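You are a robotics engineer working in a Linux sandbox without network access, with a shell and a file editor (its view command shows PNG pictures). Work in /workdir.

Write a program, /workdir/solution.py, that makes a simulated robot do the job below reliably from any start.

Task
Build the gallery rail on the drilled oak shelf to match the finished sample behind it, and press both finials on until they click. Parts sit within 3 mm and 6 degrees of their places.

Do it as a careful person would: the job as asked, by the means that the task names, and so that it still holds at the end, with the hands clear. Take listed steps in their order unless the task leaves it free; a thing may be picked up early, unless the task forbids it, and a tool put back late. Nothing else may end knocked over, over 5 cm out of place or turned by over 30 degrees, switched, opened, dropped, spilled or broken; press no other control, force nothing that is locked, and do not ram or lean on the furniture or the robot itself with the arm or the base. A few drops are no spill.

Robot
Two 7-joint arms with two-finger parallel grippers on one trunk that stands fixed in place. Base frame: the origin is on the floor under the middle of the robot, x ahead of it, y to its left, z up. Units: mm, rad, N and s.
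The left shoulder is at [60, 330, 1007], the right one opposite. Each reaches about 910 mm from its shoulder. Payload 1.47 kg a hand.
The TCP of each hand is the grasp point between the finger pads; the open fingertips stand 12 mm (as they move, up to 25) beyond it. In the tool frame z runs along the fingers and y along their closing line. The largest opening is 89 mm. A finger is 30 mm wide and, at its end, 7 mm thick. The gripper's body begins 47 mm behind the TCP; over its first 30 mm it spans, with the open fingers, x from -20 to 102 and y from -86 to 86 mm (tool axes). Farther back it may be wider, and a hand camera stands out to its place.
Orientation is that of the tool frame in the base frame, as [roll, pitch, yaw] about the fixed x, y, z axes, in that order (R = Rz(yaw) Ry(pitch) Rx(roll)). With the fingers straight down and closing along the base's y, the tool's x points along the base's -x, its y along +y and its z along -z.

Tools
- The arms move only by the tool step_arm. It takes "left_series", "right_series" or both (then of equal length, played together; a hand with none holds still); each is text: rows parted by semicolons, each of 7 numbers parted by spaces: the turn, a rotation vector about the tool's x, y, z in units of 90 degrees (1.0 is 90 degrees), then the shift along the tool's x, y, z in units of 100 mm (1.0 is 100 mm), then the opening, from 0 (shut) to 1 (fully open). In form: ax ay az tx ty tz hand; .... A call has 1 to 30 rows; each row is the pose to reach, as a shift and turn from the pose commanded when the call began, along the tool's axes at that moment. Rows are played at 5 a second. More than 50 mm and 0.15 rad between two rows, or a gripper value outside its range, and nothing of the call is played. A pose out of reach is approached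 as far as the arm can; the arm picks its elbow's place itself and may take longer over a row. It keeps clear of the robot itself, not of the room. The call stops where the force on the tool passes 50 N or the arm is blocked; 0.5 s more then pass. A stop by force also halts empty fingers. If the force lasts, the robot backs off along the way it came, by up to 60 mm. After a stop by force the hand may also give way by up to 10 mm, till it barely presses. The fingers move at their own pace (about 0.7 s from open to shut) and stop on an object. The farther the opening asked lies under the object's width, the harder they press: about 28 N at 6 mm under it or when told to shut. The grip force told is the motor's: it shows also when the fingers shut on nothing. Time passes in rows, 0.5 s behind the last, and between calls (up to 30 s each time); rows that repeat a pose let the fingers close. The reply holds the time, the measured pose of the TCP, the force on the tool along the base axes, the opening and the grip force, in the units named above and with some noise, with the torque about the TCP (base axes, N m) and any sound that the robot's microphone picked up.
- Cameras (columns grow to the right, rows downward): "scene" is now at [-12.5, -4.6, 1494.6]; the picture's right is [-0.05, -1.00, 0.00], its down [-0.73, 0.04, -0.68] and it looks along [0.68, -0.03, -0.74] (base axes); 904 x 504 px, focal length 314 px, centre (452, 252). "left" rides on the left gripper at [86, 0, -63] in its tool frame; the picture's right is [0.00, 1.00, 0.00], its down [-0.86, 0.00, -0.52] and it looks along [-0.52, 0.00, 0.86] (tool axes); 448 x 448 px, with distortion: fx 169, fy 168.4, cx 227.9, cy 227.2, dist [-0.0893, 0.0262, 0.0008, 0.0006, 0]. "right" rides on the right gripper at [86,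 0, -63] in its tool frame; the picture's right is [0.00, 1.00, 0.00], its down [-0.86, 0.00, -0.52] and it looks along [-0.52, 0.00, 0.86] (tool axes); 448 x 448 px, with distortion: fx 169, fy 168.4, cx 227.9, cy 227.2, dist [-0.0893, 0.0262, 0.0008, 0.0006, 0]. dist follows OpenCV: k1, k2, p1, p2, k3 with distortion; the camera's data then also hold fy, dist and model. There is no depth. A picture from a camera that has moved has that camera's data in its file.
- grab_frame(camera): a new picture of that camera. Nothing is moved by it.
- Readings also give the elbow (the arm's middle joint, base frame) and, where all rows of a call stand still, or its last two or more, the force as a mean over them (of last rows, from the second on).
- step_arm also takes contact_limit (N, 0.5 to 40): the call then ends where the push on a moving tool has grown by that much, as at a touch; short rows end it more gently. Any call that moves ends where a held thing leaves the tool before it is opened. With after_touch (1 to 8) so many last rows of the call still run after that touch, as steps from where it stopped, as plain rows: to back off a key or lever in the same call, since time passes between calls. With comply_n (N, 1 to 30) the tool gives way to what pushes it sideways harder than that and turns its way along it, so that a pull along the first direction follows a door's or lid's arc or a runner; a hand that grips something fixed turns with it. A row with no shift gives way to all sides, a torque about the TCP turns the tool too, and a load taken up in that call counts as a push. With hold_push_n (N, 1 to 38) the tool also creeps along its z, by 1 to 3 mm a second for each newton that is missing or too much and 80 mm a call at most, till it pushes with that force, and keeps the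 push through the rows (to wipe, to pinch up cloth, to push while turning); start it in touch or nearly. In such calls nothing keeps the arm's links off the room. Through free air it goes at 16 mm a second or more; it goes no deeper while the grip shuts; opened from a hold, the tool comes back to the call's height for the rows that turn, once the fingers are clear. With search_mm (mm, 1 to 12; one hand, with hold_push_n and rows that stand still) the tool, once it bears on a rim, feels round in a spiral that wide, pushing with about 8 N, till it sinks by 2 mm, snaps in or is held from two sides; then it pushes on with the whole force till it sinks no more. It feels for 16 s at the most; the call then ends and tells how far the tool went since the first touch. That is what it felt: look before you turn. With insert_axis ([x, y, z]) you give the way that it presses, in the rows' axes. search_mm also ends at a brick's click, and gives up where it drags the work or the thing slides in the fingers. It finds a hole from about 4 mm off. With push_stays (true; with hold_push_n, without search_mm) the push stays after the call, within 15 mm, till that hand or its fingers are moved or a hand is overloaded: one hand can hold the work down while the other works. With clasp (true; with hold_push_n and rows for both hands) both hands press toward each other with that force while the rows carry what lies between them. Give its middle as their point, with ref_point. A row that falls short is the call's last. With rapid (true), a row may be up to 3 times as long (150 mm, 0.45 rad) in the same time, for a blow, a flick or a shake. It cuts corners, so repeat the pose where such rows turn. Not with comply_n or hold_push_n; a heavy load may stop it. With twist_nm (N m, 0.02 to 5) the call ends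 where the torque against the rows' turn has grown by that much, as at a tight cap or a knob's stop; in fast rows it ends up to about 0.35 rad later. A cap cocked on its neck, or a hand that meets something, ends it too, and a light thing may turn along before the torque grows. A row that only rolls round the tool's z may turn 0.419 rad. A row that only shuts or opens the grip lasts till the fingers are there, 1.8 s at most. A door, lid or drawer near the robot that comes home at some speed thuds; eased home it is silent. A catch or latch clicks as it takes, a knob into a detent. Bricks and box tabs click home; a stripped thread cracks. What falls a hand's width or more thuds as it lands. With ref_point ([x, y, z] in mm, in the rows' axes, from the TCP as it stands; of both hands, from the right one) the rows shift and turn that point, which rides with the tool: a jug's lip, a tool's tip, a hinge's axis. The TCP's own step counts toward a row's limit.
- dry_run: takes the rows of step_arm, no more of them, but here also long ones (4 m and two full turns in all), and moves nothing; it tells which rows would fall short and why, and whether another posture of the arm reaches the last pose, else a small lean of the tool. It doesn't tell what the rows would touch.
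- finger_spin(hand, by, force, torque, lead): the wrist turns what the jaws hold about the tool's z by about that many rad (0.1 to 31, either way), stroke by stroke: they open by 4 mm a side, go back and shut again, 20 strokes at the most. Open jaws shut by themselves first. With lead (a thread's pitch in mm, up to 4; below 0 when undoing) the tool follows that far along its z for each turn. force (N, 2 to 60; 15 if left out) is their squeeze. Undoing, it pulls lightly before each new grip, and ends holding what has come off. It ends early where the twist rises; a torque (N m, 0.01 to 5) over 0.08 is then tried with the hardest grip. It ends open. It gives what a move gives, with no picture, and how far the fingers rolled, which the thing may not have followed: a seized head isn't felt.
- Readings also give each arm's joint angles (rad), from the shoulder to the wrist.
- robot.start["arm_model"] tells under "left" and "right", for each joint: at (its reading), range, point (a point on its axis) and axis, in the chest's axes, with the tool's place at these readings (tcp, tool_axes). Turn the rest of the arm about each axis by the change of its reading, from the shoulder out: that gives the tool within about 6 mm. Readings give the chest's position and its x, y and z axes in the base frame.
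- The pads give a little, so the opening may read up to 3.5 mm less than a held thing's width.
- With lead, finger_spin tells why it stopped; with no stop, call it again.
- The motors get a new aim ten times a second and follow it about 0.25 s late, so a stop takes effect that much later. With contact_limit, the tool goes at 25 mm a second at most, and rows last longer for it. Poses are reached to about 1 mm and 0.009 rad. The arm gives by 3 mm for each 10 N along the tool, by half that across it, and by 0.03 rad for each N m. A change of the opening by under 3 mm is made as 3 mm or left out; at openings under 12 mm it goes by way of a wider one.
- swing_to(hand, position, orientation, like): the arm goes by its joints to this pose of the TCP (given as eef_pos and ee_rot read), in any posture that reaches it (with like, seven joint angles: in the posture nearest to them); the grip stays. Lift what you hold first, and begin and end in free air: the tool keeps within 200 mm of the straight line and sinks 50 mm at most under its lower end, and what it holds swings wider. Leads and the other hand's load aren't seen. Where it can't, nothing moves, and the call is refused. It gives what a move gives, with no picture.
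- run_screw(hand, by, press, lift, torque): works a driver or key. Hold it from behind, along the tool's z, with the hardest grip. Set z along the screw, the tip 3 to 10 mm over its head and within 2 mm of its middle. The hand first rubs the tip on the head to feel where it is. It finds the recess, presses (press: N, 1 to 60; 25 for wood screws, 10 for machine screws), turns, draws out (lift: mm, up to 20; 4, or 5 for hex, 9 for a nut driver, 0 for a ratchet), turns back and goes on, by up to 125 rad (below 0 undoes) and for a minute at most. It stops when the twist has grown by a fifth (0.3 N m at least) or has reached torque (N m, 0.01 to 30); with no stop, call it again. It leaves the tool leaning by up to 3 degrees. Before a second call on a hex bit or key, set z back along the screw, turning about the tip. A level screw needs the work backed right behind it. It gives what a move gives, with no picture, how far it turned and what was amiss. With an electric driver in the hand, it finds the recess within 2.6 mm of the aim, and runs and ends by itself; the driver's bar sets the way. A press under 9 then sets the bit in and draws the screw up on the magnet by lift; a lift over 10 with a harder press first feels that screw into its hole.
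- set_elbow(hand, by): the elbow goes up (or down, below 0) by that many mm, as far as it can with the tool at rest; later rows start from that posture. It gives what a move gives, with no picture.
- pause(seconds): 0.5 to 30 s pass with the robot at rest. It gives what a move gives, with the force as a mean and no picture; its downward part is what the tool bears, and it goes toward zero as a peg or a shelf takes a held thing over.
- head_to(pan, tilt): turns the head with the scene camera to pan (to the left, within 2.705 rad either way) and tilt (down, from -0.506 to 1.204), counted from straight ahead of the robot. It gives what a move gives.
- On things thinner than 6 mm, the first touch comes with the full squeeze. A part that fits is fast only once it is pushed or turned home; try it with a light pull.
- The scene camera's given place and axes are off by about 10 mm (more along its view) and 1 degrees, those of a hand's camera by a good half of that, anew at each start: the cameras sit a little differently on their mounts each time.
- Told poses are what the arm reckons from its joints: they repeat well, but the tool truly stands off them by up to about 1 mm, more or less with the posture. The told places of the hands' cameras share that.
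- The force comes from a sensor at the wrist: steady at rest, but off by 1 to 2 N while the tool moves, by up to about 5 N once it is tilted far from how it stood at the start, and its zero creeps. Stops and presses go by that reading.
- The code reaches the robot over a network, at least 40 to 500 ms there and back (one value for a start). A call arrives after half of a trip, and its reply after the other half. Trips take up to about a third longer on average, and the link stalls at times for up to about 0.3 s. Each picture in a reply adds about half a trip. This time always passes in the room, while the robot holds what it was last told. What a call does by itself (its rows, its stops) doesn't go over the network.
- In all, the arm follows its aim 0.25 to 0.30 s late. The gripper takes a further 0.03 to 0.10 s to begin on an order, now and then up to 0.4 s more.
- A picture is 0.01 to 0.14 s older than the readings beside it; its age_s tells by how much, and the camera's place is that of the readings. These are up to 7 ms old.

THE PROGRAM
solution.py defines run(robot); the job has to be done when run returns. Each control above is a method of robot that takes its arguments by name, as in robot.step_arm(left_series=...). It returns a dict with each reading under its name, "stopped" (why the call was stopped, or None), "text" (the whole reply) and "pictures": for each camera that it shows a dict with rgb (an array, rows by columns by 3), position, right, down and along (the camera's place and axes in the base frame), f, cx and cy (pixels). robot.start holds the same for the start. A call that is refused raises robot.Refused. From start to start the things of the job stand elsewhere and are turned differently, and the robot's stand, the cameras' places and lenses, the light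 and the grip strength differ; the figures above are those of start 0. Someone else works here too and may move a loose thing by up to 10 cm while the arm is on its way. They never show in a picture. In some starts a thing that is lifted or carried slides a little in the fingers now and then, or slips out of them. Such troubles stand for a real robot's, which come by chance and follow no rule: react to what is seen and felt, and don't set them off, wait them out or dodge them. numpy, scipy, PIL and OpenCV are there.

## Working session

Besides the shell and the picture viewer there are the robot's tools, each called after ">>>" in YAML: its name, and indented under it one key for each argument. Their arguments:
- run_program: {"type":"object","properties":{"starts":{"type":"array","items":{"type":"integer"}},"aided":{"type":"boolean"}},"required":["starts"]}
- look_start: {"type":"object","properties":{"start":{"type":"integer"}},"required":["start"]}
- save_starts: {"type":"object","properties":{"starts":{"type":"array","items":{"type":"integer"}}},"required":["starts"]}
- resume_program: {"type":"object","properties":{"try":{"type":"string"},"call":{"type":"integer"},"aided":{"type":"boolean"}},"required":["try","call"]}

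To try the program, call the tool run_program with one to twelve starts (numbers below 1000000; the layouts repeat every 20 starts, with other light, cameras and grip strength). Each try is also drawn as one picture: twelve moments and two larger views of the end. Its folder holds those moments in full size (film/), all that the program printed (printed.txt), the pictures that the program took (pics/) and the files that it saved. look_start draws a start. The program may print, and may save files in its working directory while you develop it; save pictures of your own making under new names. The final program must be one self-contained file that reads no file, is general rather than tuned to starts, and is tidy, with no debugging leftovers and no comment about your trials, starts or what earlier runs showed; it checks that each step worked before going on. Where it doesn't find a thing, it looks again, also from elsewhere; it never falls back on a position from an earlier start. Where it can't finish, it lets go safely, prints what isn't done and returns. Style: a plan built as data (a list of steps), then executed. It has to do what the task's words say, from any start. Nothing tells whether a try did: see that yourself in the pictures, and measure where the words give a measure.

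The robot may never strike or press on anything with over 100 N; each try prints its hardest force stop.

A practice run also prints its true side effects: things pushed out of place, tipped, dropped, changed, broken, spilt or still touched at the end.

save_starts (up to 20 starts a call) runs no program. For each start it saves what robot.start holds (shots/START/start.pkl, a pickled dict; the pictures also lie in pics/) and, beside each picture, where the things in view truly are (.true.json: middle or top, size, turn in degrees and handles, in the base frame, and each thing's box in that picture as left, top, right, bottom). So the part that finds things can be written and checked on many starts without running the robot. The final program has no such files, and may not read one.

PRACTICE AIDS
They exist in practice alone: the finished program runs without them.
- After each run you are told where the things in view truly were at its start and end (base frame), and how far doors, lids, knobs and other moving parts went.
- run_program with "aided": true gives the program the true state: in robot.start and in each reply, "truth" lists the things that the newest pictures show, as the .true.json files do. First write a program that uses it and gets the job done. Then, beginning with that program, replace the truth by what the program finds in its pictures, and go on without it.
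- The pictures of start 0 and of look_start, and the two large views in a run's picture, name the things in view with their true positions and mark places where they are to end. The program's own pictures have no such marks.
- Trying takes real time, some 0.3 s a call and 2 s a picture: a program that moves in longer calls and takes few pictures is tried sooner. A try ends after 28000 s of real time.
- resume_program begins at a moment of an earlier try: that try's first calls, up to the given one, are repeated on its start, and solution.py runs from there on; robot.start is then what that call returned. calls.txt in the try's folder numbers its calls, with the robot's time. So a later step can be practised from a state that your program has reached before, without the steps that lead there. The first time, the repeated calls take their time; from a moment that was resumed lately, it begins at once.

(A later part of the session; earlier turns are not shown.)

```bash
cd /workdir; wc -l dev/src/*; ls runs | tail -30; df -h /workdir | tail -1
```

```text
   76 dev/src/10_base.py
  202 dev/src/20_parts.py
  218 dev/src/30_arm.py
  180 dev/src/40_vision.py
  139 dev/src/45_search.py
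   94 dev/src/50_grips.py
  259 dev/src/60_bench.py
  129 dev/src/70_plan.py
  269 dev/src/80_work.py
  185 dev/src/90_run.py
 1751 total
021_start20
021_start21
021_start22
021_start24
021_start26
021_start28
021_start29
021_start31
021_start33
021_start35
022_start0
022_start100
022_start14
022_start7
023_start41
023_start42
023_start43
023_start47
023_start48
023_start50
023_start54
023_start55
024_start61
024_start63
024_start65
024_start68
024_start70
024_start71
024_start74
024_start94
/dev/vda        252G  5.6G   76G   7% /
```

```bash
cd /workdir; cat dev/src/10_base* dev/src/20_parts* dev/src/30_arm*
```

```text
"""Builds the gallery rail on the drilled shelf and presses both finials home.

Lengths are in mm, angles in degrees and forces in N. A pose is a 4 x 4 matrix.
"""
import itertools
from collections import namedtuple
from contextlib import suppress

import cv2
import numpy as np
from scipy import ndimage
from scipy.optimize import least_squares
from scipy.spatial.transform import Rotation

inv, norm = np.linalg.inv, np.linalg.norm


class Trouble(Exception):
    """A step did not work out."""


# ---------------------------------------------------------------- poses

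def frame(position=(0, 0, 0), yaw=0.0, lean=0.0, roll=0.0):
    pose = np.eye(4)
    pose[:3, :3] = Rotation.from_euler("ZXY", [yaw, roll, -lean], degrees=True).as_matrix()
    pose[:3, 3] = position
    return pose


def tool(position=(0, 0, 0), yaw=0.0, lean=0.0, roll=0.0):
    """Fingers down, camera on the side of yaw; lean tips the fingers that way."""
    return frame(position, yaw, lean, roll) @ np.diag([1.0, -1.0, -1.0, 1.0])


def tool_angles(pose):
    yaw, roll, pitch = Rotation.from_matrix(pose[:3, :3] * [1, -1, -1]).as_euler("ZXY", degrees=True)
    return np.array([yaw, -pitch, roll])


def nudge(step):
    """The pose of a shift and a rotation vector."""
    pose = frame(step[:3])
    pose[:3, :3] = Rotation.from_rotvec(step[3:], degrees=True).as_matrix()
    return pose


def steps_of(pose):
    return np.r_[pose[:3, 3], Rotation.from_matrix(pose[:3, :3]).as_rotvec(degrees=True)]


def raised(pose, height):
    return frame((0, 0, height)) @ pose


def place(pose, points):
    """Points carried by one pose or by a stack of poses."""
    return points @ np.swapaxes(pose[..., :3, :3], -1, -2) + pose[..., None, :3, 3]


def heading(vector):
    return np.degrees(np.arctan2(vector[1], vector[0]))


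def wrap(angle):
    return (angle + 180) % 360 - 180


def unit(vectors):
    return vectors / (norm(vectors, axis=-1, keepdims=True) + 1e-9)


def dot(a, b):
    return np.sum(a * b, axis=-1, keepdims=True)


# ---------------------------------------------------------------- the parts

RING = np.stack([np.cos(np.arange(24) * np.pi / 12), np.sin(np.arange(24) * np.pi / 12)], axis=1)
UP = np.array([0.0, 0.0, 1.0])


def corners(box):
    return np.array(list(itertools.product(*np.transpose(box))), float)


def lattice(box, spacing):
    lines = [np.linspace(low, high, int((high - low) / spacing) + 2) for low, high in np.transpose(box)]
    return np.array(list(itertools.product(*lines)))


def along_loop(loop, spacing):
    """Evenly spaced points along a closed line, and its direction at each."""
    sides = np.roll(loop, -1, axis=0) - loop
    ends = np.cumsum(norm(sides, axis=1))
    stations = np.arange(spacing / 2, ends[-1], spacing)
    side = np.searchsorted(ends, stations)
    tangents = unit(sides[side])
    return loop[side] + sides[side] - (ends[side] - stations)[:, None] * tangents, tangents


def crosses(eye, points, boxes, margin=0.0, reach=np.inf):
    """Which lines of sight from the eye through the points meet a box; reach 1 ends them at the points."""
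    grown = boxes + [[-margin], [margin]]
    times = (grown[:, :, None] - eye) / (points - eye + 1e-9)
    enter, leave = times.min(axis=1).max(axis=-1), times.max(axis=1).min(axis=-1)
    return ((enter < leave) & (leave > 0) & (enter < reach)).any(axis=0)


def box_distance(points, boxes):
    """How far points lie outside the nearest of some boxes."""
    nearest = np.inf
    for low, high in boxes:
        nearest = np.minimum(nearest, np.maximum(low - points, points - high).max(axis=-1))
    return nearest


class Turned:
    """A part from the lathe, as convex pieces of (height, radius); height 0 is the face that it stands on.

    Its beds are the ways it can rest on a flat top, as poses over the origin: standing, and lying along x.
    """
    round = True

    def __init__(self, name, width, pieces, dark=False):
        self.name, self.width, self.dark = name, width, dark
        self.pieces = [np.array([(*(r * spoke), h) for h, r in piece for spoke in RING]) for piece in pieces]
        self.boxes = np.array([[piece.min(axis=0), piece.max(axis=0)] for piece in self.pieces])
        self.corners = np.vstack([piece[::6] for piece in self.pieces])
        self.foot, self.top = self.corners[:, 2].min(), self.corners[:, 2].max()
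        self.radius = self.corners[:, 0].max()
        self.skin = np.vstack([piece[::3] for piece in self.pieces]
                              + [lattice([(0, 0, self.foot), (0, 0, self.top)], 5)])
        lying = frame((0, 0, self.radius), 0, -90) @ frame((0, 0, -(self.foot + self.top) / 2))
        self.beds = [frame((0, 0, -self.foot)), lying]

    def outline(self, eye, up):
        """Points of the outline seen from the eye, the outline's direction there, and which are hole rims."""
        ahead = unit([0, 0, self.top / 2] - eye)
        right = unit(np.cross(ahead, [0.3, 0.5, 0.1]))
        axes = np.stack([right, np.cross(right, ahead)], axis=1)

        def flat(points):
            return np.float32(100 * (points - eye) @ axes / dot(points - eye, ahead))

        loops = [piece[cv2.convexHull(flat(piece), returnPoints=False)[:, 0]] for piece in self.pieces]
        points, tangents = [], []
        for loop in loops:
            own, directions = along_loop(loop, 1.2)
            others = [flat(other) for other in loops if other is not loop]
            beside = flat(own + 0.5 * unit(np.cross(directions, eye - own)))
            free = [all(cv2.pointPolygonTest(other, tuple(spot.tolist()), False) < 0 for other in others)
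                    for spot in beside]
            points.append(own[free])
            tangents.append(directions[free])
        points = np.vstack(points)
        return points, np.vstack(tangents), np.zeros(len(points), bool)


class Plank:
    """A flat part, as boxes with holes through them; its beds are flat, on either side and upside down."""
    round = dark = False

    def __init__(self, name, boxes, holes, bore=3.3):
        self.name, self.boxes, self.holes = name, np.array(boxes, float), np.array(holes, float)
        self.corners = np.vstack([corners(box) for box in self.boxes])
        self.foot, self.top = self.corners[:, 2].min(), self.corners[:, 2].max()
        self.width = np.ptp(self.corners[:, 1])
        centred = frame((0, 0, -(self.foot + self.top) / 2))
        turned = [frame(roll=roll) @ centred for roll in (0, 90, -90, 180)]
        self.beds = [raised(pose, -place(pose, self.corners)[:, 2].min()) for pose in turned]
        self.faces = [self.upper_edges(bed, bore) for bed in self.beds]
        self.skin = np.vstack([points[~in_hole] for points, _, in_hole in self.faces[::3]])

    def upper_edges(self, bed, bore):
        boxes = np.sort(place(bed, self.boxes), axis=1)
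        rims = [along_loop(corners(box)[[1, 5, 7, 3]], 4.0) for box in boxes]
        count = sum(len(points) for points, _ in rims)
        for x, y, _ in place(bed, self.holes) if abs(bed[2, 2]) > 0.5 else ():
            top = max(high[2] for low, high in boxes if low[0] < x < high[0])
            rims.append(along_loop((x, y, top) + np.c_[bore * RING[::-1], np.zeros(24)], 1.0))
        points, tangents = (np.vstack(part) for part in zip(*rims))
        return place(inv(bed), points), tangents @ bed[:3, :3], np.arange(len(points)) >= count

    def outline(self, eye, up):
        """As for a turned part, but only the upper edges, which stay sharp in any light."""
        index = np.argmax([bed[2, :3] @ up for bed in self.beds])
        points, tangents, in_hole = self.faces[index]
        beside = points + 0.6 * np.cross(tangents, self.beds[index][2, :3])
        keep = ~np.where(in_hole, crosses(eye, points, self.boxes, -0.2, 1.0), crosses(eye, beside, self.boxes))
        return points[keep], tangents[keep], in_hole[keep]


PEG_BODY, RAIL_HEIGHT, SHELF_HEIGHT, RACK_HEIGHT = 46.0, 14.0, 21.0, 18.0
TENON = [(-10, 2.3), (-9, 3.1), (0, 3.1)]
SPINDLE_HALF = [TENON, [(0, 6.5), (7, 6.5)], [(7, 5.5), (10, 5.5), (11, 4.6)]]
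SPINDLE = Turned("spindle", 13.0, SPINDLE_HALF + [[(PEG_BODY - h, r) for h, r in piece] for piece in SPINDLE_HALF]
                 + [[(11, 4.6), (15, 5.8), (20, 7.25), (23, 7.5), (26, 7.25), (31, 5.8), (35, 4.6)]])
POST = Turned("post", 20.0, [TENON, [(0, 10), (23, 10), (PEG_BODY, 10)],
                             [(PEG_BODY, 3.1), (58, 3.1), (69, 3.1), (70, 2.3)]], dark=True)
FINIAL = Turned("finial", 19.0, [[(0, 9), (3.5, 9), (5.5, 7.5)],
                                 [(5, 7.2), (9, 8.9), (13, 9.3), (17, 8.5), (21, 5.9), (23.5, 2.3)]], dark=True)
SHORT_RAIL = Plank("short rail", [[(-72, -10, 0), (-51.6, 10, 7)], [(-51.6, -10, 0), (72, 10, 14)]],
                   [(x, 0, 0) for x in (-62, 0, 60)], 3.6)
LONG_RAIL = Plank("long rail", [[(-190, -10, 7), (-169.6, 10, 14)], [(-169.6, -10, 0), (169.6, 10, 14)],
                                [(169.6, -10, 7), (190, 10, 14)]],
                  [(x, 0, 0) for x in (-180, -108, -36, 36, 108, 180)], 3.6)
SHELF = Plank("shelf", [[(-80, -200, -19), (80, 200, 0)]],
              [(-62, y, 0) for y in (-180, -108, -36, 36, 108, 180)]
              + [(x, y, 0) for x in (0, 60) for y in (-180, 180)])
RACK_HOLES = [(x, y, 0) for x in (-24, 24) for y in (-72, -36, 0, 36, 72)]
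RACK = Plank("rack", [[(-42, -100, -RACK_HEIGHT), (42, 100, 0)]], RACK_HOLES + [(0, -92, 0), (0, 92, 0)])
PARTS = {LONG_RAIL: 1, SHORT_RAIL: 2, POST: 2, SPINDLE: 8, FINIAL: 2}
PEGS = (POST, SPINDLE)


class Thing:
    """A part and where it is: local is its pose on the thing or in the hand that carries it, if any.

    A rough thing was not measured well enough for anything but to be laid on the bare table.
    """

    def __init__(self, kind, local, carrier=None, rough=False):
        self.kind, self.local, self.carrier, self.rough = kind, local, carrier, rough

    @property
    def pose(self):
        return self.carrier.pose @ self.local if self.carrier else self.local

    def put(self, pose, carrier):
        self.local, self.carrier = inv(carrier.pose) @ pose if carrier else pose, carrier

    @property
    def corners(self):
        return place(self.pose, self.kind.corners)

    @property
    def middle(self):
        return place(self.pose, np.array([[0, 0, (self.kind.foot + self.kind.top) / 2]]))[0]

    @property
    def bed(self):
        return max(self.kind.beds, key=lambda bed: bed[2, :3] @ self.pose[2, :3])

    @property
    def upright(self):
        return self.pose[2, 2] > 0.8

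    @property
    def overturned(self):
        return not (self.kind.round or self.upright)

    @property
    def pegged(self):
        return self.kind in PEGS and isinstance(self.carrier, Thing)


def same_place(thing, other):
    return norm(thing.middle - other.middle) < 12


def fingertip(gap):
    """How far the fingertips stand beyond the TCP."""
    return np.sqrt(55 ** 2 - (gap / 2 - 9) ** 2) - 29.9


def hand_boxes(gap):
    """The fingers, then the rest of the hand, as boxes in the tool frame."""
    half, tip = gap / 2, fingertip(gap)
    finger = np.array([[(-15, half, tip - 12), (15, half + 7, tip)], [(-15, half, tip - 42), (15, half + 15, tip - 12)],
                       [(-15, half + 2, tip - 55), (15, half + 30, tip - 42)],
                       [(-15, half + 2, -50), (15, np.clip(half + 47, 60, 87), tip - 55)]])
    other = np.sort(finger * [1, -1, 1], axis=1)
    body = [[(-28, -56, -100), (34, 56, -47)], [(-45, -58, -290), (45, 58, -100)],
            [(-61, -22, -130), (-28, 22, -84)], [(74, -17, -106), (117, 17, -68)]]
    return np.vstack([finger, other, body])


# ---------------------------------------------------------------- the arms

FULL_GAP = 88.7
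UPPER_ARM, FOREARM, ELBOW_KINK = 297.7, 351.2, np.radians(12.75)
WRIST_ALONG, WRIST_ACROSS = 247.0, 76.0
AT_EASE = [-0.3, -0.3, 0.0, 2.3, 0.0, 1.1, -0.3]
TILTS = np.arange(-40, 41, 5)
SLIDE = 18.0
DRIFT = 0.27  # a hand that pushes down gives way outward by this share


class Arm:
    """One arm, with the pose that it was last told (aim) and the one that it reports (pose)."""

    def __init__(self, robot, side):
        self.robot, self.side = robot, side
        self.sign = 1 if side == "left" else -1
        self.shoulder = np.add(robot.start["chest position"], robot.start["arm_model"][side]["point"][0])
        self.offset = np.zeros(3)
        self.read(robot.start)
        self.aim, self.gap, self.parked = self.pose, FULL_GAP, False
        self.load, self.held_width, self.slid, self.zero = None, 0.0, False, self.force
        picture = robot.start["pictures"][side]
        camera = frame(picture["position"])
        axes = np.transpose([picture["right"], picture["down"], picture["along"]])
        camera[:3, :3] = Rotation.from_matrix(axes).as_matrix()
        self.mount = inv(self.pose) @ camera

    def read(self, reply):
        self.reply = reply
        self.pose = frame(reply[self.side + "_eef_pos"] + self.offset)
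        self.pose[:3, :3] = Rotation.from_euler("xyz", reply[self.side + "_ee_rot"]).as_matrix()
        self.opening = reply[self.side + "_opening"]
        self.force = np.array(reply[self.side + "_ft_force"])

    def call(self, control, **arguments):
        try:
            self.read(control(**arguments))
        except self.robot.Refused as refusal:
            raise Trouble(f"the {self.side} arm refused a move: {refusal}") from None

    @property
    def holding(self):
        return self.load is not None and self.opening > 4

    def take(self, thing):
        thing.put(thing.pose, self)
        self.load, self.held_width, self.slid = thing, self.opening, False

    def mind_load(self):
        """Fingers that have shut further have lost their load, or caught it by a thinner end."""
        if not self.holding:
            self.aim = self.pose
            raise Trouble(f"the {self.load.kind.name} slipped out of the fingers")
        if self.opening < self.held_width - 2.5:
            note("SLID", self.held_width, self.opening, self.force)  #D
            self.held_width, self.slid = self.opening, True
            self.load.put(raised(self.load.pose, -SLIDE), self)

    @property
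    def inward(self):
        return unit((self.shoulder - self.pose[:3, 3]) * [1, 1, 0])

    def bearing(self, point):
        return heading(point - self.shoulder)

    def posture(self, poses):
        """Spare reach, bend of the wrist and turn of the last joint at a stack of poses, elbow up."""
        along = poses[..., :3, 2]
        flange = poses[..., :3, 3] - WRIST_ALONG * along - self.shoulder
        outward = across = unit(flange - dot(flange, along) * along)
        for _ in range(3):
            wrist = flange - WRIST_ACROSS * across
            length, line = norm(wrist, axis=-1, keepdims=True), unit(wrist)
            cosine = (length ** 2 + FOREARM ** 2 - UPPER_ARM ** 2) / (2 * length * FOREARM)
            droop = np.arccos(np.clip(cosine, -1, 1)) + ELBOW_KINK
            forearm = np.cos(droop) * line + np.sin(droop) * unit(line * line[..., 2:] - UP)
            sideways = forearm - dot(forearm, along) * along
            across = unit(sideways)
        bend = np.degrees(np.arctan2(norm(sideways, axis=-1), dot(forearm, along)[..., 0]))
        bend = np.where(dot(across, outward)[..., 0] > 0, bend, -bend)
        turn = np.degrees(np.arctan2(dot(across, poses[..., :3, 1]), dot(across, poses[..., :3, 0])))
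        return UPPER_ARM + FOREARM - length[..., 0], bend, turn[..., 0]

    def strain(self, poses):
        """0 where the arm is at ease; 1 and more where it cannot be relied on."""
        spare, bend, turn = self.posture(poses)
        return (np.maximum(0, (25 - spare) / 20) ** 2 + np.maximum(0, (28 - bend) / 14) ** 2
                + np.maximum(0, (abs(turn) - 140) / 28) ** 2)

    def follow(self, poses, gap=None, stride=45.0, rest=0, **options):
        """Moves through the poses in straight lines; tells whether the last one was reached unstopped."""
        self.gap, self.parked = self.gap if gap is None else min(gap, FULL_GAP), False
        rows, last = [], self.aim
        for pose in poses:
            step = steps_of(inv(last) @ pose)
            count = int(np.ceil(max(norm(step[:3]) / stride, norm(step[3:]) / 7.5, 0.1)))
            rows += [last @ nudge(step * (i + 1) / count) for i in range(count)]
            last = pose
        rows += [last] * rest
        for first in range(0, len(rows), 30):
            batch = rows[first:first + 30]
            numbers = [np.r_[step[3:] / 90, step[:3] / 100, self.gap / FULL_GAP]
                       for step in (steps_of(inv(self.aim) @ row) for row in batch)]
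            series = "; ".join(" ".join(f"{value:.5f}" for value in row) for row in numbers)
            self.call(self.robot.step_arm, **{self.side + "_series": series}, **options)
            self.aim, line = batch[-1].copy(), unit(batch[-1][:3, 3] - self.aim[:3, 3])
            if self.load:
                self.mind_load()
            if self.reply["stopped"]:
                self.aim[:3, 3] += line * (line @ (self.pose - self.aim)[:3, 3])
            miss = steps_of(inv(self.aim) @ self.pose)
            astray = (norm(miss[:3]) > 6 or norm(miss[3:]) > 2) and (norm(self.force) < 7 or self.reply["stopped"])
            if astray:
                self.aim = self.pose
            if astray or self.reply["stopped"]:
                return False
        return True

    def rise(self, height, **options):
        return self.follow([raised(self.aim, height)], **options)

    def grip(self, gap):
        self.follow([self.aim], gap, rest=3)

    def tare(self):
        self.follow([self.aim], rest=2)
        self.zero = self.force

    def touch(self, depth):
        """Goes down gently by up to depth; tells whether it came to bear on something."""
        bottom = self.pose[2, 3] - depth
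        for _ in range(5):
            if (self.force - self.zero)[2] < 1.5:
                if self.rise(bottom - self.aim[2, 3], stride=1, contact_limit=2):
                    return False
                self.rise(-2, rest=2)
            push = self.force - self.zero
            note("   touch", self.pose[2, 3] - bottom - depth, push, self.reply[self.side + "_wrist_torque"])  #D
            if push[2] > 6:
                self.rise(push[2] / 2, rest=2)
            elif push[2] > 1.5:
                return True
        return False

    def shortfall(self, poses, relief, gap=None):
        """How far each of a stack of poses has to rise for hand and load to clear a chart of heights."""
        boxes = np.vstack([hand_boxes(self.gap), hand_boxes(self.gap if gap is None else gap)[:8]])
        points = [lattice(box, 28) for box in boxes]
        if self.load:
            points.append(place(self.load.local, self.load.kind.skin))
        points = place(poses, np.vstack(points))
        return (look_up(np.broadcast_to(relief, CHART_SHAPE), points) - points[..., 2]).max(axis=-1)

    def travel(self, goal, relief, gap=None):
        """Goes to a pose with hand and load kept above a height, or a chart of heights, on the way."""
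        ends = []
        for pose in (self.aim, goal):
            angles, unwound = tool_angles(pose), self.bearing(pose[:3, 3]) + self.posture(pose)[2]
            ends.append(np.r_[pose[:3, 3], unwound + wrap(angles[0] - unwound), angles[1:]])
        change, stride = ends[1] - ends[0], 24 if self.load else 44
        count = int(np.ceil(max(norm(change[:3]) / stride, norm(change[3:]) / 7.3, 1)))
        way = []
        for i in range(count + 1):
            position, (yaw, lean, roll) = np.split(ends[0] + change * i / count, 2)
            bearing, tilts = self.bearing(position), TILTS * (0 < i < count)
            choices = np.array([frame(position, bearing, tilt) for tilt in tilts]) @ tool(0, yaw - bearing, lean, roll)
            lift = np.maximum(0, self.shortfall(choices, relief, gap))
            choices[:, 2, 3] += lift
            way.append(choices[np.argmin(self.strain(choices) + (tilts / 35) ** 2 + lift / 300)])
        way, rows = np.array(way), np.arange(count + 1)
        way[:, 2, 3] = (way[:, 2, 3] - stride * np.maximum(0, abs(rows - rows[:, None]) - 1)).max(axis=1)
        if not self.follow([way[0], *way, way[-1], goal], gap, rest=1):
            raise Trouble(f"the {self.side} arm did not get where it was sent")
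        self.aim = self.aim @ nudge(0.4 * steps_of(inv(self.aim) @ self.pose))

    def park(self, floor):
        """Draws the hand back to its own side and puts the joints at ease."""
        if self.parked:
            return
        self.rise(max(0, floor + 80 - self.pose[2, 3]))
        position = self.shoulder + [370, 120 * self.sign, -20]
        self.call(self.robot.swing_to, hand=self.side, position=position.tolist(), orientation=[np.pi, 0, 0],
                  like=AT_EASE)
        self.aim, self.parked = self.pose, True

    def settle(self, goal, point, within=0.4, yaw_within=1.0):
        """Comes down to a pose, and again until a point of the tool frame is over its place.

        The arm lands on a coarse grid that shifts with each move, so only the axes that are off are moved.
        """
        self.follow([goal])
        for _ in range(10):
            miss = (place(self.pose, point[None]) - place(goal, point[None]))[0] * [1, 1, 0]
            turn = steps_of(self.pose @ inv(goal))[5]
            off, askew = abs(miss) > within, abs(turn) > yaw_within
            if not (off.any() or askew):
                return
            again = self.aim.copy()
            again[:3, :3] = frame(yaw=-0.7 * turn * askew)[:3, :3] @ again[:3, :3]
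            again[:3, 3] -= 0.7 * miss * off
            away = again.copy()
            away[:3, :3] = frame(yaw=1.3 * np.sign(turn) * askew)[:3, :3] @ away[:3, :3]
            away[:3, 3] += 2.6 * np.sign(miss) * off + [0, 0, 2]
            self.follow([away, again])

    def eye(self, position, yaw, lean):
        """The pose that puts the camera at a place, drawn in toward the shoulder as far as need be."""
        pose = tool(position, yaw, lean)
        pose[:3, 3] -= pose[:3, :3] @ self.mount[:3, 3]
        while self.posture(pose)[0] < 15:
            pose[:2, 3] -= 5 * unit(pose[:2, 3] - self.shoulder[:2])
        return pose

    def look(self):
        return View(self, self.robot.grab_frame(camera=self.side)["pictures"][self.side])
```

```bash
cd /workdir; cat dev/src/40_vision* dev/src/45_search* dev/src/50_grips*
```

```text
# ---------------------------------------------------------------- seeing

class View:
    """A picture from a hand's camera, balanced so that the table is grey and wood is red minus blue."""

    def __init__(self, arm, picture):
        self.arm, self.tool, self.lens = arm, arm.pose, picture
        self.hand = hand_boxes(arm.opening)[:9]
        rgb = cv2.GaussianBlur(np.float32(picture["rgb"]), (0, 0), 0.7)
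        pixels = rgb[::4, ::4].reshape(-1, 3)
        bright = pixels.max(axis=1)
        grey = pixels[(np.ptp(pixels, axis=1) < 0.25 * bright) & (bright > 30) & (bright < 200)]
        self.rgb = rgb * np.float32(80 / np.median(grey[:, 1]) / np.median(grey / grey[:, 1:2], axis=0))
        self.wood = self.rgb[..., 0] - self.rgb[..., 2]

    @property
    def camera(self):
        return self.tool @ self.arm.mount

    def project(self, points):
        """Pixels of points that are given in the camera's frame."""
        x, y = np.moveaxis(np.clip(points[..., :2] / np.maximum(points[..., 2:], 1e-3), -2.5, 2.5), -1, 0)
        k1, k2, p1, p2, k3 = self.lens["dist"]
        r2 = x * x + y * y
        radial = 1 + r2 * (k1 + r2 * (k2 + r2 * k3))
        column = self.lens["f"] * (x * radial + 2 * p1 * x * y + p2 * (r2 + 2 * x * x)) + self.lens["cx"]
        row = self.lens["fy"] * (y * radial + 2 * p2 * x * y + p1 * (r2 + 2 * y * y)) + self.lens["cy"]
        return np.stack([column, row], axis=-1)

    def pixels(self, points):
        return self.project(place(inv(self.camera), points))

    def shows(self, points, margin=2.0):
        """Which points lie in the picture and clear of the hand."""
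        pixels = self.pixels(points)
        inside = ((pixels > 4) & (pixels < np.array(self.wood.shape[::-1]) - 5)).all(axis=-1)
        return inside & ~crosses(self.arm.mount[:3, 3], place(inv(self.tool), points), self.hand, margin)


def sample(image, pixels):
    return cv2.remap(image, np.float32(pixels), None, cv2.INTER_CUBIC, borderMode=cv2.BORDER_REPLICATE)


Marks = namedtuple("Marks", "view points pixels normals offsets clear")


def find_edges(view, thing, pose, others, span):
    """Looks across the expected outline, span pixels to either side, for where the wood ends."""
    eye = view.camera[:3, 3]
    local, tangents, in_hole = thing.kind.outline(place(inv(pose), eye[None])[0], pose[2, :3])
    points = place(pose, local)
    keep = view.shows(points)
    for other in others:
        back = inv(other.pose)
        keep &= ~crosses(place(back, eye[None])[0], place(back, points), other.kind.boxes, 2.0,
                         np.where(in_hole, 1.0 if other.kind.round else 0.97, np.inf))
    if keep.sum() < 4:
        return None
    pixels = view.pixels(points[keep])
    normals = unit(view.pixels(place(pose, (local + 0.3 * tangents)[keep])) - pixels) @ [[0, 1], [-1, 0]]
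    steps = np.arange(-span - 2, span + 2.1, 0.5)
    profiles = sample(view.wood, pixels[:, None] + steps[:, None] * normals[:, None])
    drops, steps = profiles[:, :-4] - profiles[:, 4:], steps[2:-2]
    best = 2 + np.argmax((drops * (1 - 0.4 * (steps / span) ** 2))[:, 2:-2], axis=1)
    around = best[:, None] + np.arange(-2, 3)
    peak = np.take_along_axis(drops, around, axis=1)
    slope, curve = peak @ [-2, -1, 0, 1, 2] / 10, peak @ [-2, 1, 2, 1, -2] / 7
    shift = slope / np.maximum(curve, 1e-3)
    clear = (peak[:, 2] > 7) & (abs(shift) < 1.2)
    return Marks(view, local[keep], pixels, normals, steps[best] + 0.5 * np.clip(shift, -1, 1), clear)


def fit(thing, views, others, spread, pivot=None, spans=(8, 4, 2, 2), mount_spread=None):
    """The pose at which a thing's outline meets the edges in the views, and the share of the outline that does.

    spread tells how far it may shift and turn about the pivot; with mount_spread the camera's seat is fitted too.
    """
    pivot = frame(thing.middle) if pivot is None else pivot
    arm, start, seat = views[0].arm, inv(pivot) @ thing.pose, views[0].arm.mount
    guess, share = np.zeros(7 if mount_spread is None else 13), 0.0

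    def apply(values):
        if mount_spread is not None:
            arm.mount = seat @ nudge(values[7:] * mount_spread)
        return pivot @ nudge(values[1:7] * spread) @ start

    def misses(values):
        pose, swell = apply(values), 0.3 * values[0]
        return np.concatenate([
            (dot(m.view.pixels(place(pose, m.points)) - m.pixels, m.normals)[:, 0] + swell - m.offsets)
            for m in marks])

    for span in spans:
        marks = [find_edges(view, thing, apply(guess), others, span) for view in views]
        marks = [m for m in marks if m]
        if not marks:
            break
        clear, tolerance = np.concatenate([m.clear for m in marks]), span / 4

        def residuals(values):
            error = misses(values)[clear] / tolerance
            return np.r_[np.sign(error) * np.sqrt(np.log1p(error ** 2)), values]

        guess = least_squares(residuals, guess, diff_step=None, max_nfev=15, xtol=1e-4, ftol=1e-4).x
        share = np.sum(clear * np.exp(-misses(guess) ** 2 / 2)) / max(len(clear), 25)
    return apply(guess), share


RESTING = np.array([10, 10, 0.05, 0.01, 0.01, 10])
LOOSE = np.array([10, 10, 1.0, 0.1, 0.1, 20])
ASLANT = np.array([10, 10, 1.0, 0.3, 0.3, 10])
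AREA, CELL = np.array([[496, -640], [900, 640]]), 2.0
CHART_SHAPE = tuple(np.int32((AREA[1] - AREA[0]) / CELL))


def best_fit(kind, poses, views, others, spread=RESTING, **options):
    """Of several guesses at a thing's pose, the one that fits best."""
    fits = [fit(Thing(kind, pose), views, others, spread, **options) for pose in poses]
    return max(fits, key=lambda found: found[1])


def plan_view(views, height):
    """The work area from straight above, as colours; each spot comes from the views that look down on it most."""
    x, y = np.meshgrid(*(np.arange(low, high, CELL) for low, high in AREA.T), indexing="ij")
    points = np.stack([x, y, np.full_like(x, height)], axis=-1).reshape(-1, 3)
    total, weights = 0.0, 1e-12
    for view in views:
        steep = -unit(points - view.camera[:3, 3])[:, 2:]
        weight = (view.shows(points, 4.0)[:, None] * steep ** 24).reshape(*x.shape, 1)
        total = total + weight * sample(view.rgb, view.pixels(points).reshape(*x.shape, 2))
        weights = weights + weight
    return np.float32(total / weights)


def woodiness(rgb):
    return np.clip(((rgb[..., 0] - rgb[..., 2]) / (rgb[..., 0] + rgb[..., 2] + 10) - 0.06) / 0.08, 0, 1)


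def redness(rgb):
    """About 0 for oak and for grey, 0.03 and more for the dark wood."""
    return rgb @ np.float32([1, -2, 1]) / (rgb.sum(axis=-1) + 40)


def to_cells(points):
    return (points[..., :2] - AREA[0]) / CELL


def look_up(chart, points):
    cells = np.clip(to_cells(points) + 0.5, 0, np.subtract(CHART_SHAPE, 1)).astype(int)
    return chart[cells[..., 0], cells[..., 1]]


def paint(chart, cells, value, margin):
    """Fills the hull of some cells, and a margin of cells round it."""
    hull = cv2.convexHull(np.int32(np.round(np.clip(cells[:, ::-1], -5000, 5000))))
    cv2.fillConvexPoly(chart, hull, value)
    cv2.polylines(chart, [hull], True, value, int(2 * margin) + 1)


def blank(chart, thing, margin):
    """Wipes a thing off a chart of the work area."""
    paint(chart, to_cells(thing.corners), 0, margin / CELL)


def match(chart, length, width):
    """Where on the chart a patch of this size stands out best: score, middle and direction."""
    size = int((np.hypot(length, width) / 2 + 14) / CELL)
    x, y = np.meshgrid(*[np.arange(-size, size + 1) * CELL] * 2, indexing="ij")
    found = []
    for yaw in np.arange(0, 180, 3 if length > 100 else 15):
        turned = (x + 1j * y) * np.exp(-1j * np.radians(yaw))
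        outside = np.maximum(abs(turned.real) - length / 2, abs(turned.imag) - width / 2)
        inner, ring = (outside < -2) & (outside > -30), (outside > 3) & (outside < 11)
        scores = cv2.filter2D(chart, -1, np.float32(inner / inner.sum() - ring / ring.sum()),
                              borderType=cv2.BORDER_CONSTANT)
        cell = np.unravel_index(np.argmax(scores), scores.shape)
        found.append((scores[cell], AREA[0] + CELL * np.array(cell), yaw))
    return max(found, key=lambda entry: entry[0])


# ---------------------------------------------------------------- searching for a part that may lie anywhere

UNSEEN = 0.3


def relief_of(things, table):
    """A chart of the heights of some things."""
    chart = np.full(CHART_SHAPE, table, np.float32)
    solids = [place(thing.pose, corners(box)) for thing in things for box in thing.kind.boxes]
    for solid in sorted(solids, key=lambda solid: solid[:, 2].max()):
        paint(chart, to_cells(solid), float(solid[:, 2].max()), 0)
    return chart


def poses_of(spots):
    """The poses of spots given as x, y, z, yaw and slope."""
    poses = np.tile(np.eye(4), (len(spots), 1, 1))
    poses[:, :3, :3] = Rotation.from_euler("ZY", spots[:, 3:] * [1, -1], degrees=True).as_matrix()
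    poses[:, :3, 3] = spots[:, :3]
    return poses


class Sight:
    """A view as a camera looking straight down would have it, with the tops of the known things that it shows."""
    SIZE, FOCUS = 480, 200.0

    def __init__(self, view, dark, things):
        self.eye = view.camera[:3, 3]
        slopes = (np.moveaxis(np.indices((self.SIZE, self.SIZE)), 0, -1) - self.SIZE / 2) / self.FOCUS
        points = self.eye + 300 * np.dstack([slopes, -np.ones(slopes.shape[:2])])
        rgb = sample(view.rgb, view.pixels(points))
        if dark:
            self.tone = np.maximum(cv2.GaussianBlur(redness(rgb), (0, 0), 1.3), -0.01) / 0.025
        else:
            self.tone = np.log(np.maximum(rgb[..., 0] - rgb[..., 2], 0) + 15) / 0.13
        self.tops = np.zeros_like(self.tone)
        for thing in sorted(things, key=lambda thing: thing.corners[:, 2].max()):
            bears = thing.kind not in PARTS or thing.pegged
            paint(self.tops, self.spread(thing.corners), thing.corners[:, 2].max() if bears else 1e4, 2)
        shown = view.shows(points[::4, ::4].reshape(-1, 3), 4.0).reshape(self.SIZE // 4, -1)
        self.tops[~ndimage.binary_erosion(shown).repeat(4, axis=0).repeat(4, axis=1)] = np.inf

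    def spread(self, points):
        return (points[..., :2] - self.eye[:2]) * (self.FOCUS / (self.eye[2] - points[..., 2:])) + self.SIZE / 2

    def read(self, points):
        """The tone at points, and whether no known thing is in their way."""
        cell = tuple(np.moveaxis(np.clip(self.spread(points) + 0.5, 0, self.SIZE - 1).astype(int), -1, 0))
        return self.tone[cell], self.tops[cell] < points[..., 2] - 2


class Search:
    """Tries out where a part of some kind may lie, on the table or on the known things."""

    def __init__(self, kind, views, things, table):
        self.kind, self.sights = kind, [Sight(view, kind.dark, things) for view in views]
        low = [thing for thing in things if thing.corners[:, 2].max() < table + 45]
        self.reliefs = [relief_of(low, table)] + [relief_of(things, table)] * (not kind.round)
        self.length = np.ptp(place(kind.beds[-1], kind.corners)[:, 0])

    def keel(self, bed):
        """Points along the part's underside."""
        solid = place(bed, self.kind.skin)
        stations = np.arange(solid[:, 0].min() + 2, solid[:, 0].max(), 5)
        return np.array([(x, 0, solid[abs(solid[:, 0] - x) < 5.1, 2].min()) for x in stations])

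    def rest(self, spots, keel, relief):
        """The spots with the height and slope at which the part comes to rest there."""
        need = look_up(relief, place(poses_of(spots * [1, 1, 0, 1, 0]), keel)) - keel[:, 2]
        slopes = np.array([0, -2, 2, -4, 4, -7, 7, -10, 10, -14, 14, -19, 19, -25, 25, -32, 32])
        heights = np.stack([(need - np.tan(np.radians(slope)) * keel[:, 0]).max(axis=1) for slope in slopes], axis=1)
        best = np.argmin(heights + 0.05 * abs(slopes), axis=1)
        return np.c_[spots[:, :2], heights[np.arange(len(spots)), best], spots[:, 3], slopes[best]]

    def evidence(self, poses, bed, count=200):
        """How well the views show the part's outline at each of a stack of places for its bed; 1 is best."""
        points, tangents, in_hole = self.kind.outline(place(inv(bed), 2000 * UP[None])[0], bed[2, :3])
        every = len(points) // count + 1
        points, in_hole = place(bed, points[::every]), in_hole[::every]
        outward = unit(np.cross(tangents[::every] @ bed[:3, :3].T, UP))
        pairs = np.float32(np.vstack([points - 2 * outward, points + 2.5 * outward]))
        weights = np.array([norm(poses[:, :3, 3] - sight.eye, axis=1) ** -4.0 for sight in self.sights])
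        weights /= weights.max(axis=0)
        total, seen = np.full((2, len(poses), len(points)), 0.05) * [[[UNSEEN]], [[1]]]
        for sight, weight in zip(self.sights, weights):
            near = weight > 0.15
            tone, clear = sight.read(place(np.float32(poses[near]), pairs))
            clear = clear.reshape(-1, 2, len(points)).all(axis=1) * weight[near, None]
            total[near] += clear * np.clip(tone[:, :len(points)] - tone[:, len(points):], -0.5, 1)
            seen[near] += clear
        each = total / seen
        flanks = [each[:, ~in_hole & (side * outward[:, 1] > 0.5)].mean(axis=1) for side in (-1, 1)]
        return (np.minimum(*flanks) + each.mean(axis=1)) / 2

    def sweep(self, cells, bed):
        """The best spots among all directions at some cells, and their scores."""
        keel, found = self.keel(bed), []
        turn = 360 if self.kind is POST else 180
        for yaw in np.arange(0, turn, min(600 / self.length, 30)):
            along = cells @ [np.cos(np.radians(yaw)), np.sin(np.radians(yaw))]
            some = cells if self.kind.round else cells[along % (self.length / 8) < 4.5]
            spots = np.c_[some, np.zeros((len(some), 3)) + (0, yaw, 0)]
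            for relief in self.reliefs:
                spots = self.rest(spots, keel, relief)
                found.append(np.c_[spots, self.evidence(poses_of(spots), bed, 36)])
        found = np.vstack(found)
        return found[np.argsort(-found[:, 5])[:3000], :5]

    def hone(self, spot, bed, shift=4.0):
        """The best spot near a given one, and its score. A long part may also lean on something unknown."""
        keel, chance = self.keel(bed), np.random.default_rng(0)
        spread = np.array([1, 1, 1, 150 / self.length, 150 / self.length])
        slide = np.array([np.cos(np.radians(spot[3])), np.sin(np.radians(spot[3])), 0, 0, 0]) * self.length / 60
        spots, every = spot[None], 1 if self.kind is FINIAL or bed[2, 2] * self.kind.round > 0.5 else 2
        for size in shift * 0.7 ** np.arange(7):
            steps = chance.normal(size=(400, 5)) * spread + chance.normal(size=(400, 1)) * slide
            spots = np.vstack([spots, spots[np.arange(400) % len(spots)] + size * steps])
            resting = self.rest(spots, keel, self.reliefs[0])
            spots[::every] = resting[::every]
            under = place(poses_of(spots), keel)
            spots[:, 2] += np.maximum(0, (look_up(self.reliefs[0], under) - under[..., 2]).max(axis=1))
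            scores = self.evidence(poses_of(spots), bed, 100) - 0.05 * np.tanh((spots[:, 2] - resting[:, 2]) / 4)
            spots = spots[np.argsort(-scores)[:15]].repeat(2, axis=0)
        return scores.max(), spots[0]

    def leads(self, cells, count):
        """The likeliest spots, best first."""
        first, second, found = *self.kind.beds[:2], []
        for beds, tries in (([first], count), ([second], 3 * count)) if self.kind in PEGS else (([first, second], 3 * count),):
            spots = self.sweep(cells, beds[0])
            for _ in range(tries):
                if len(spots):
                    found.append(max((self.hone(spots[0], bed) for bed in beds), key=lambda lead: lead[0]))
                    spots = spots[norm(spots[:, :2] - spots[0, :2], axis=1) > self.length / 4]
        found.sort(key=lambda lead: -lead[0])
        return [(score, spot) for i, (score, spot) in enumerate(found)
                if all(norm(spot[:2] - other[:2]) > 12 for _, other in found[:i])][:count]


# ---------------------------------------------------------------- grips

Grip = namedtuple("Grip", "local cost width gap")
SPINS = np.array([frame(yaw=yaw) for yaw in range(0, 360, 10)])
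OPEN_BY, TIPPED = 16.0, 22.0


def pad_grip(width, point, lean, depth, aside=0.0, yaw=0.0, roll=0.0):
    """The tool's pose on a part that has the point on the pads, depth behind their tips."""
    return tool(point, yaw, lean, roll) @ frame((-aside, 0, depth - fingertip(width)))


def low_grip(width, along, lean, yaw=0.0):
    """A grip on a low part, with the pads' lowest corner just above its foot."""
    tilt, side = np.radians(max(abs(lean), 1)), np.copysign(1, lean)
    inward = min(15 * np.cos(tilt), 11 / np.tan(2 * tilt))
    return frame((along, 0, 2.0), yaw) @ pad_grip(width, (-side * inward, 0, 0), lean, 0, -15 * side)


def stations(kind):
    return (-30, -10, 10, 30, 50) if kind is SHORT_RAIL else range(-144, 145, 36)


def fine_grips(kind, upright):
    """The ways to hold a well measured part so that it can be put in its place, each with its drawback."""
    width = kind.width
    if kind is FINIAL and upright:
        ways = [(low_grip(width, 0, lean), ((lean - 10) / 35) ** 2) for lean in (0, 10, 20, 28, 35, 42)]
    elif kind is FINIAL:
        ways = [(pad_grip(width, (0, 0, 13), 82, 5.5, -2.5), 0.0)]
    elif kind in PEGS and upright:
        point = (0, 0, 33 if kind is SPINDLE else 24)
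        ways = [(pad_grip(width, point, lean, 0), ((lean - 12) / 30) ** 2) for lean in (5, 12, 20, 27, 34, 41, 48)]
    elif kind in PEGS:
        ways = [(pad_grip(width, (0, 0, 42), lean, 3.5, 9), 1.0) for lean in (68, 76)]
    else:
        choices = [(x, yaw, lean, (x / 120) ** 2 + ((lean - 10) / 45) ** 2)
                   for x in stations(kind) for yaw in (0, 180) for lean in (-30, -15, 0, 15, 25, 35, 45)]
        ways = [(low_grip(width, x, lean, yaw), cost) for x, yaw, lean, cost in choices]
        ways += [(pad_grip(width, (x, 0, 7), lean, 10, 0, yaw, roll), cost + 2) for x, yaw, lean, cost in choices
                 for roll in (-35, 35) if kind is LONG_RAIL and abs(lean) < 30]
    return [Grip(local, cost, width, width + OPEN_BY) for local, cost in ways]


def rough_grips(kind, bed):
    """The ways to get hold of a part at all, wherever it lies: across it, askew or, a peg, by its ends."""
    length, width, _ = np.ptp(place(bed, kind.corners), axis=0)
    if kind is FINIAL:
        ways = [(low_grip(width, 0, lean, yaw), (lean / 45) ** 2, width, length)
                for yaw in range(0, 360, 30) for lean in (0, 20, 35, 50)]
    else:
        places, skews = ((-18, 0, 18), (0, -20, 20, -35, 35)) if kind.round else (stations(kind), (0,))
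        ways = [(low_grip(width, x, lean, yaw + skew), (3 * x / length) ** 2 + (lean / 45) ** 2 + abs(skew) / 25,
                 width, width / np.cos(np.radians(skew)) + 30 * np.tan(np.radians(abs(skew))))
                for x, lean, yaw, skew in itertools.product(places, (-30, -15, 0, 15, 30, 45), (0, 180), skews)]
    if kind in PEGS:
        ways += [(frame((0, y, 0)) @ low_grip(length, 0, lean, yaw), 2 + (lean / 45) ** 2, length, length)
                 for y in (-11, 0, 11) for lean in (0, 20) for yaw in (-90, 90)]
    return [Grip(inv(bed) @ local, cost + squeeze, held, min(span + spare, FULL_GAP))
            for local, cost, held, span in ways for spare, squeeze in ((OPEN_BY, 0.0), (OPEN_BY / 2, 1.0))]


def passing_grips(rail, sign, yaw):
    """The grips of giver and taker for a quarter turn of a rail, and the bed that it then has."""
    def across(bed, along):
        width = np.ptp(place(bed, rail.kind.corners)[:, 1])
        local = inv(bed) @ low_grip(width, along * np.cos(np.radians(yaw)), 0, yaw)
        return Grip(local, 0.0, width, width + OPEN_BY)

    give = across(rail.bed, -28)
    turned = max(rail.kind.beds, key=lambda bed: sign * bed[2, :3] @ give.local[:3, 1])
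    return give, across(turned, 28), turned


def tipped(thing):
    """A finial leaning on the rim of its foot, from where it rights itself."""
    return Thing(thing.kind, thing.pose @ frame((0, 0, thing.kind.radius * np.sin(np.radians(TIPPED))), 0, -TIPPED))


def readings(thing):
    """A lying spindle has its top at whichever end suits."""
    if thing.kind is not SPINDLE or thing.upright:
        return [thing]
    return [thing, Thing(SPINDLE, frame(thing.middle, 180) @ frame(-thing.middle) @ thing.pose)]


def standings(thing):
    """The poses that count as the same: a round part on its foot may be turned any way."""
    if not (thing.kind.round and thing.upright) or thing.rough:
        return thing.pose[None]
    origin = frame(thing.pose[:3, 3])
    return origin @ SPINS @ inv(origin) @ thing.pose
```

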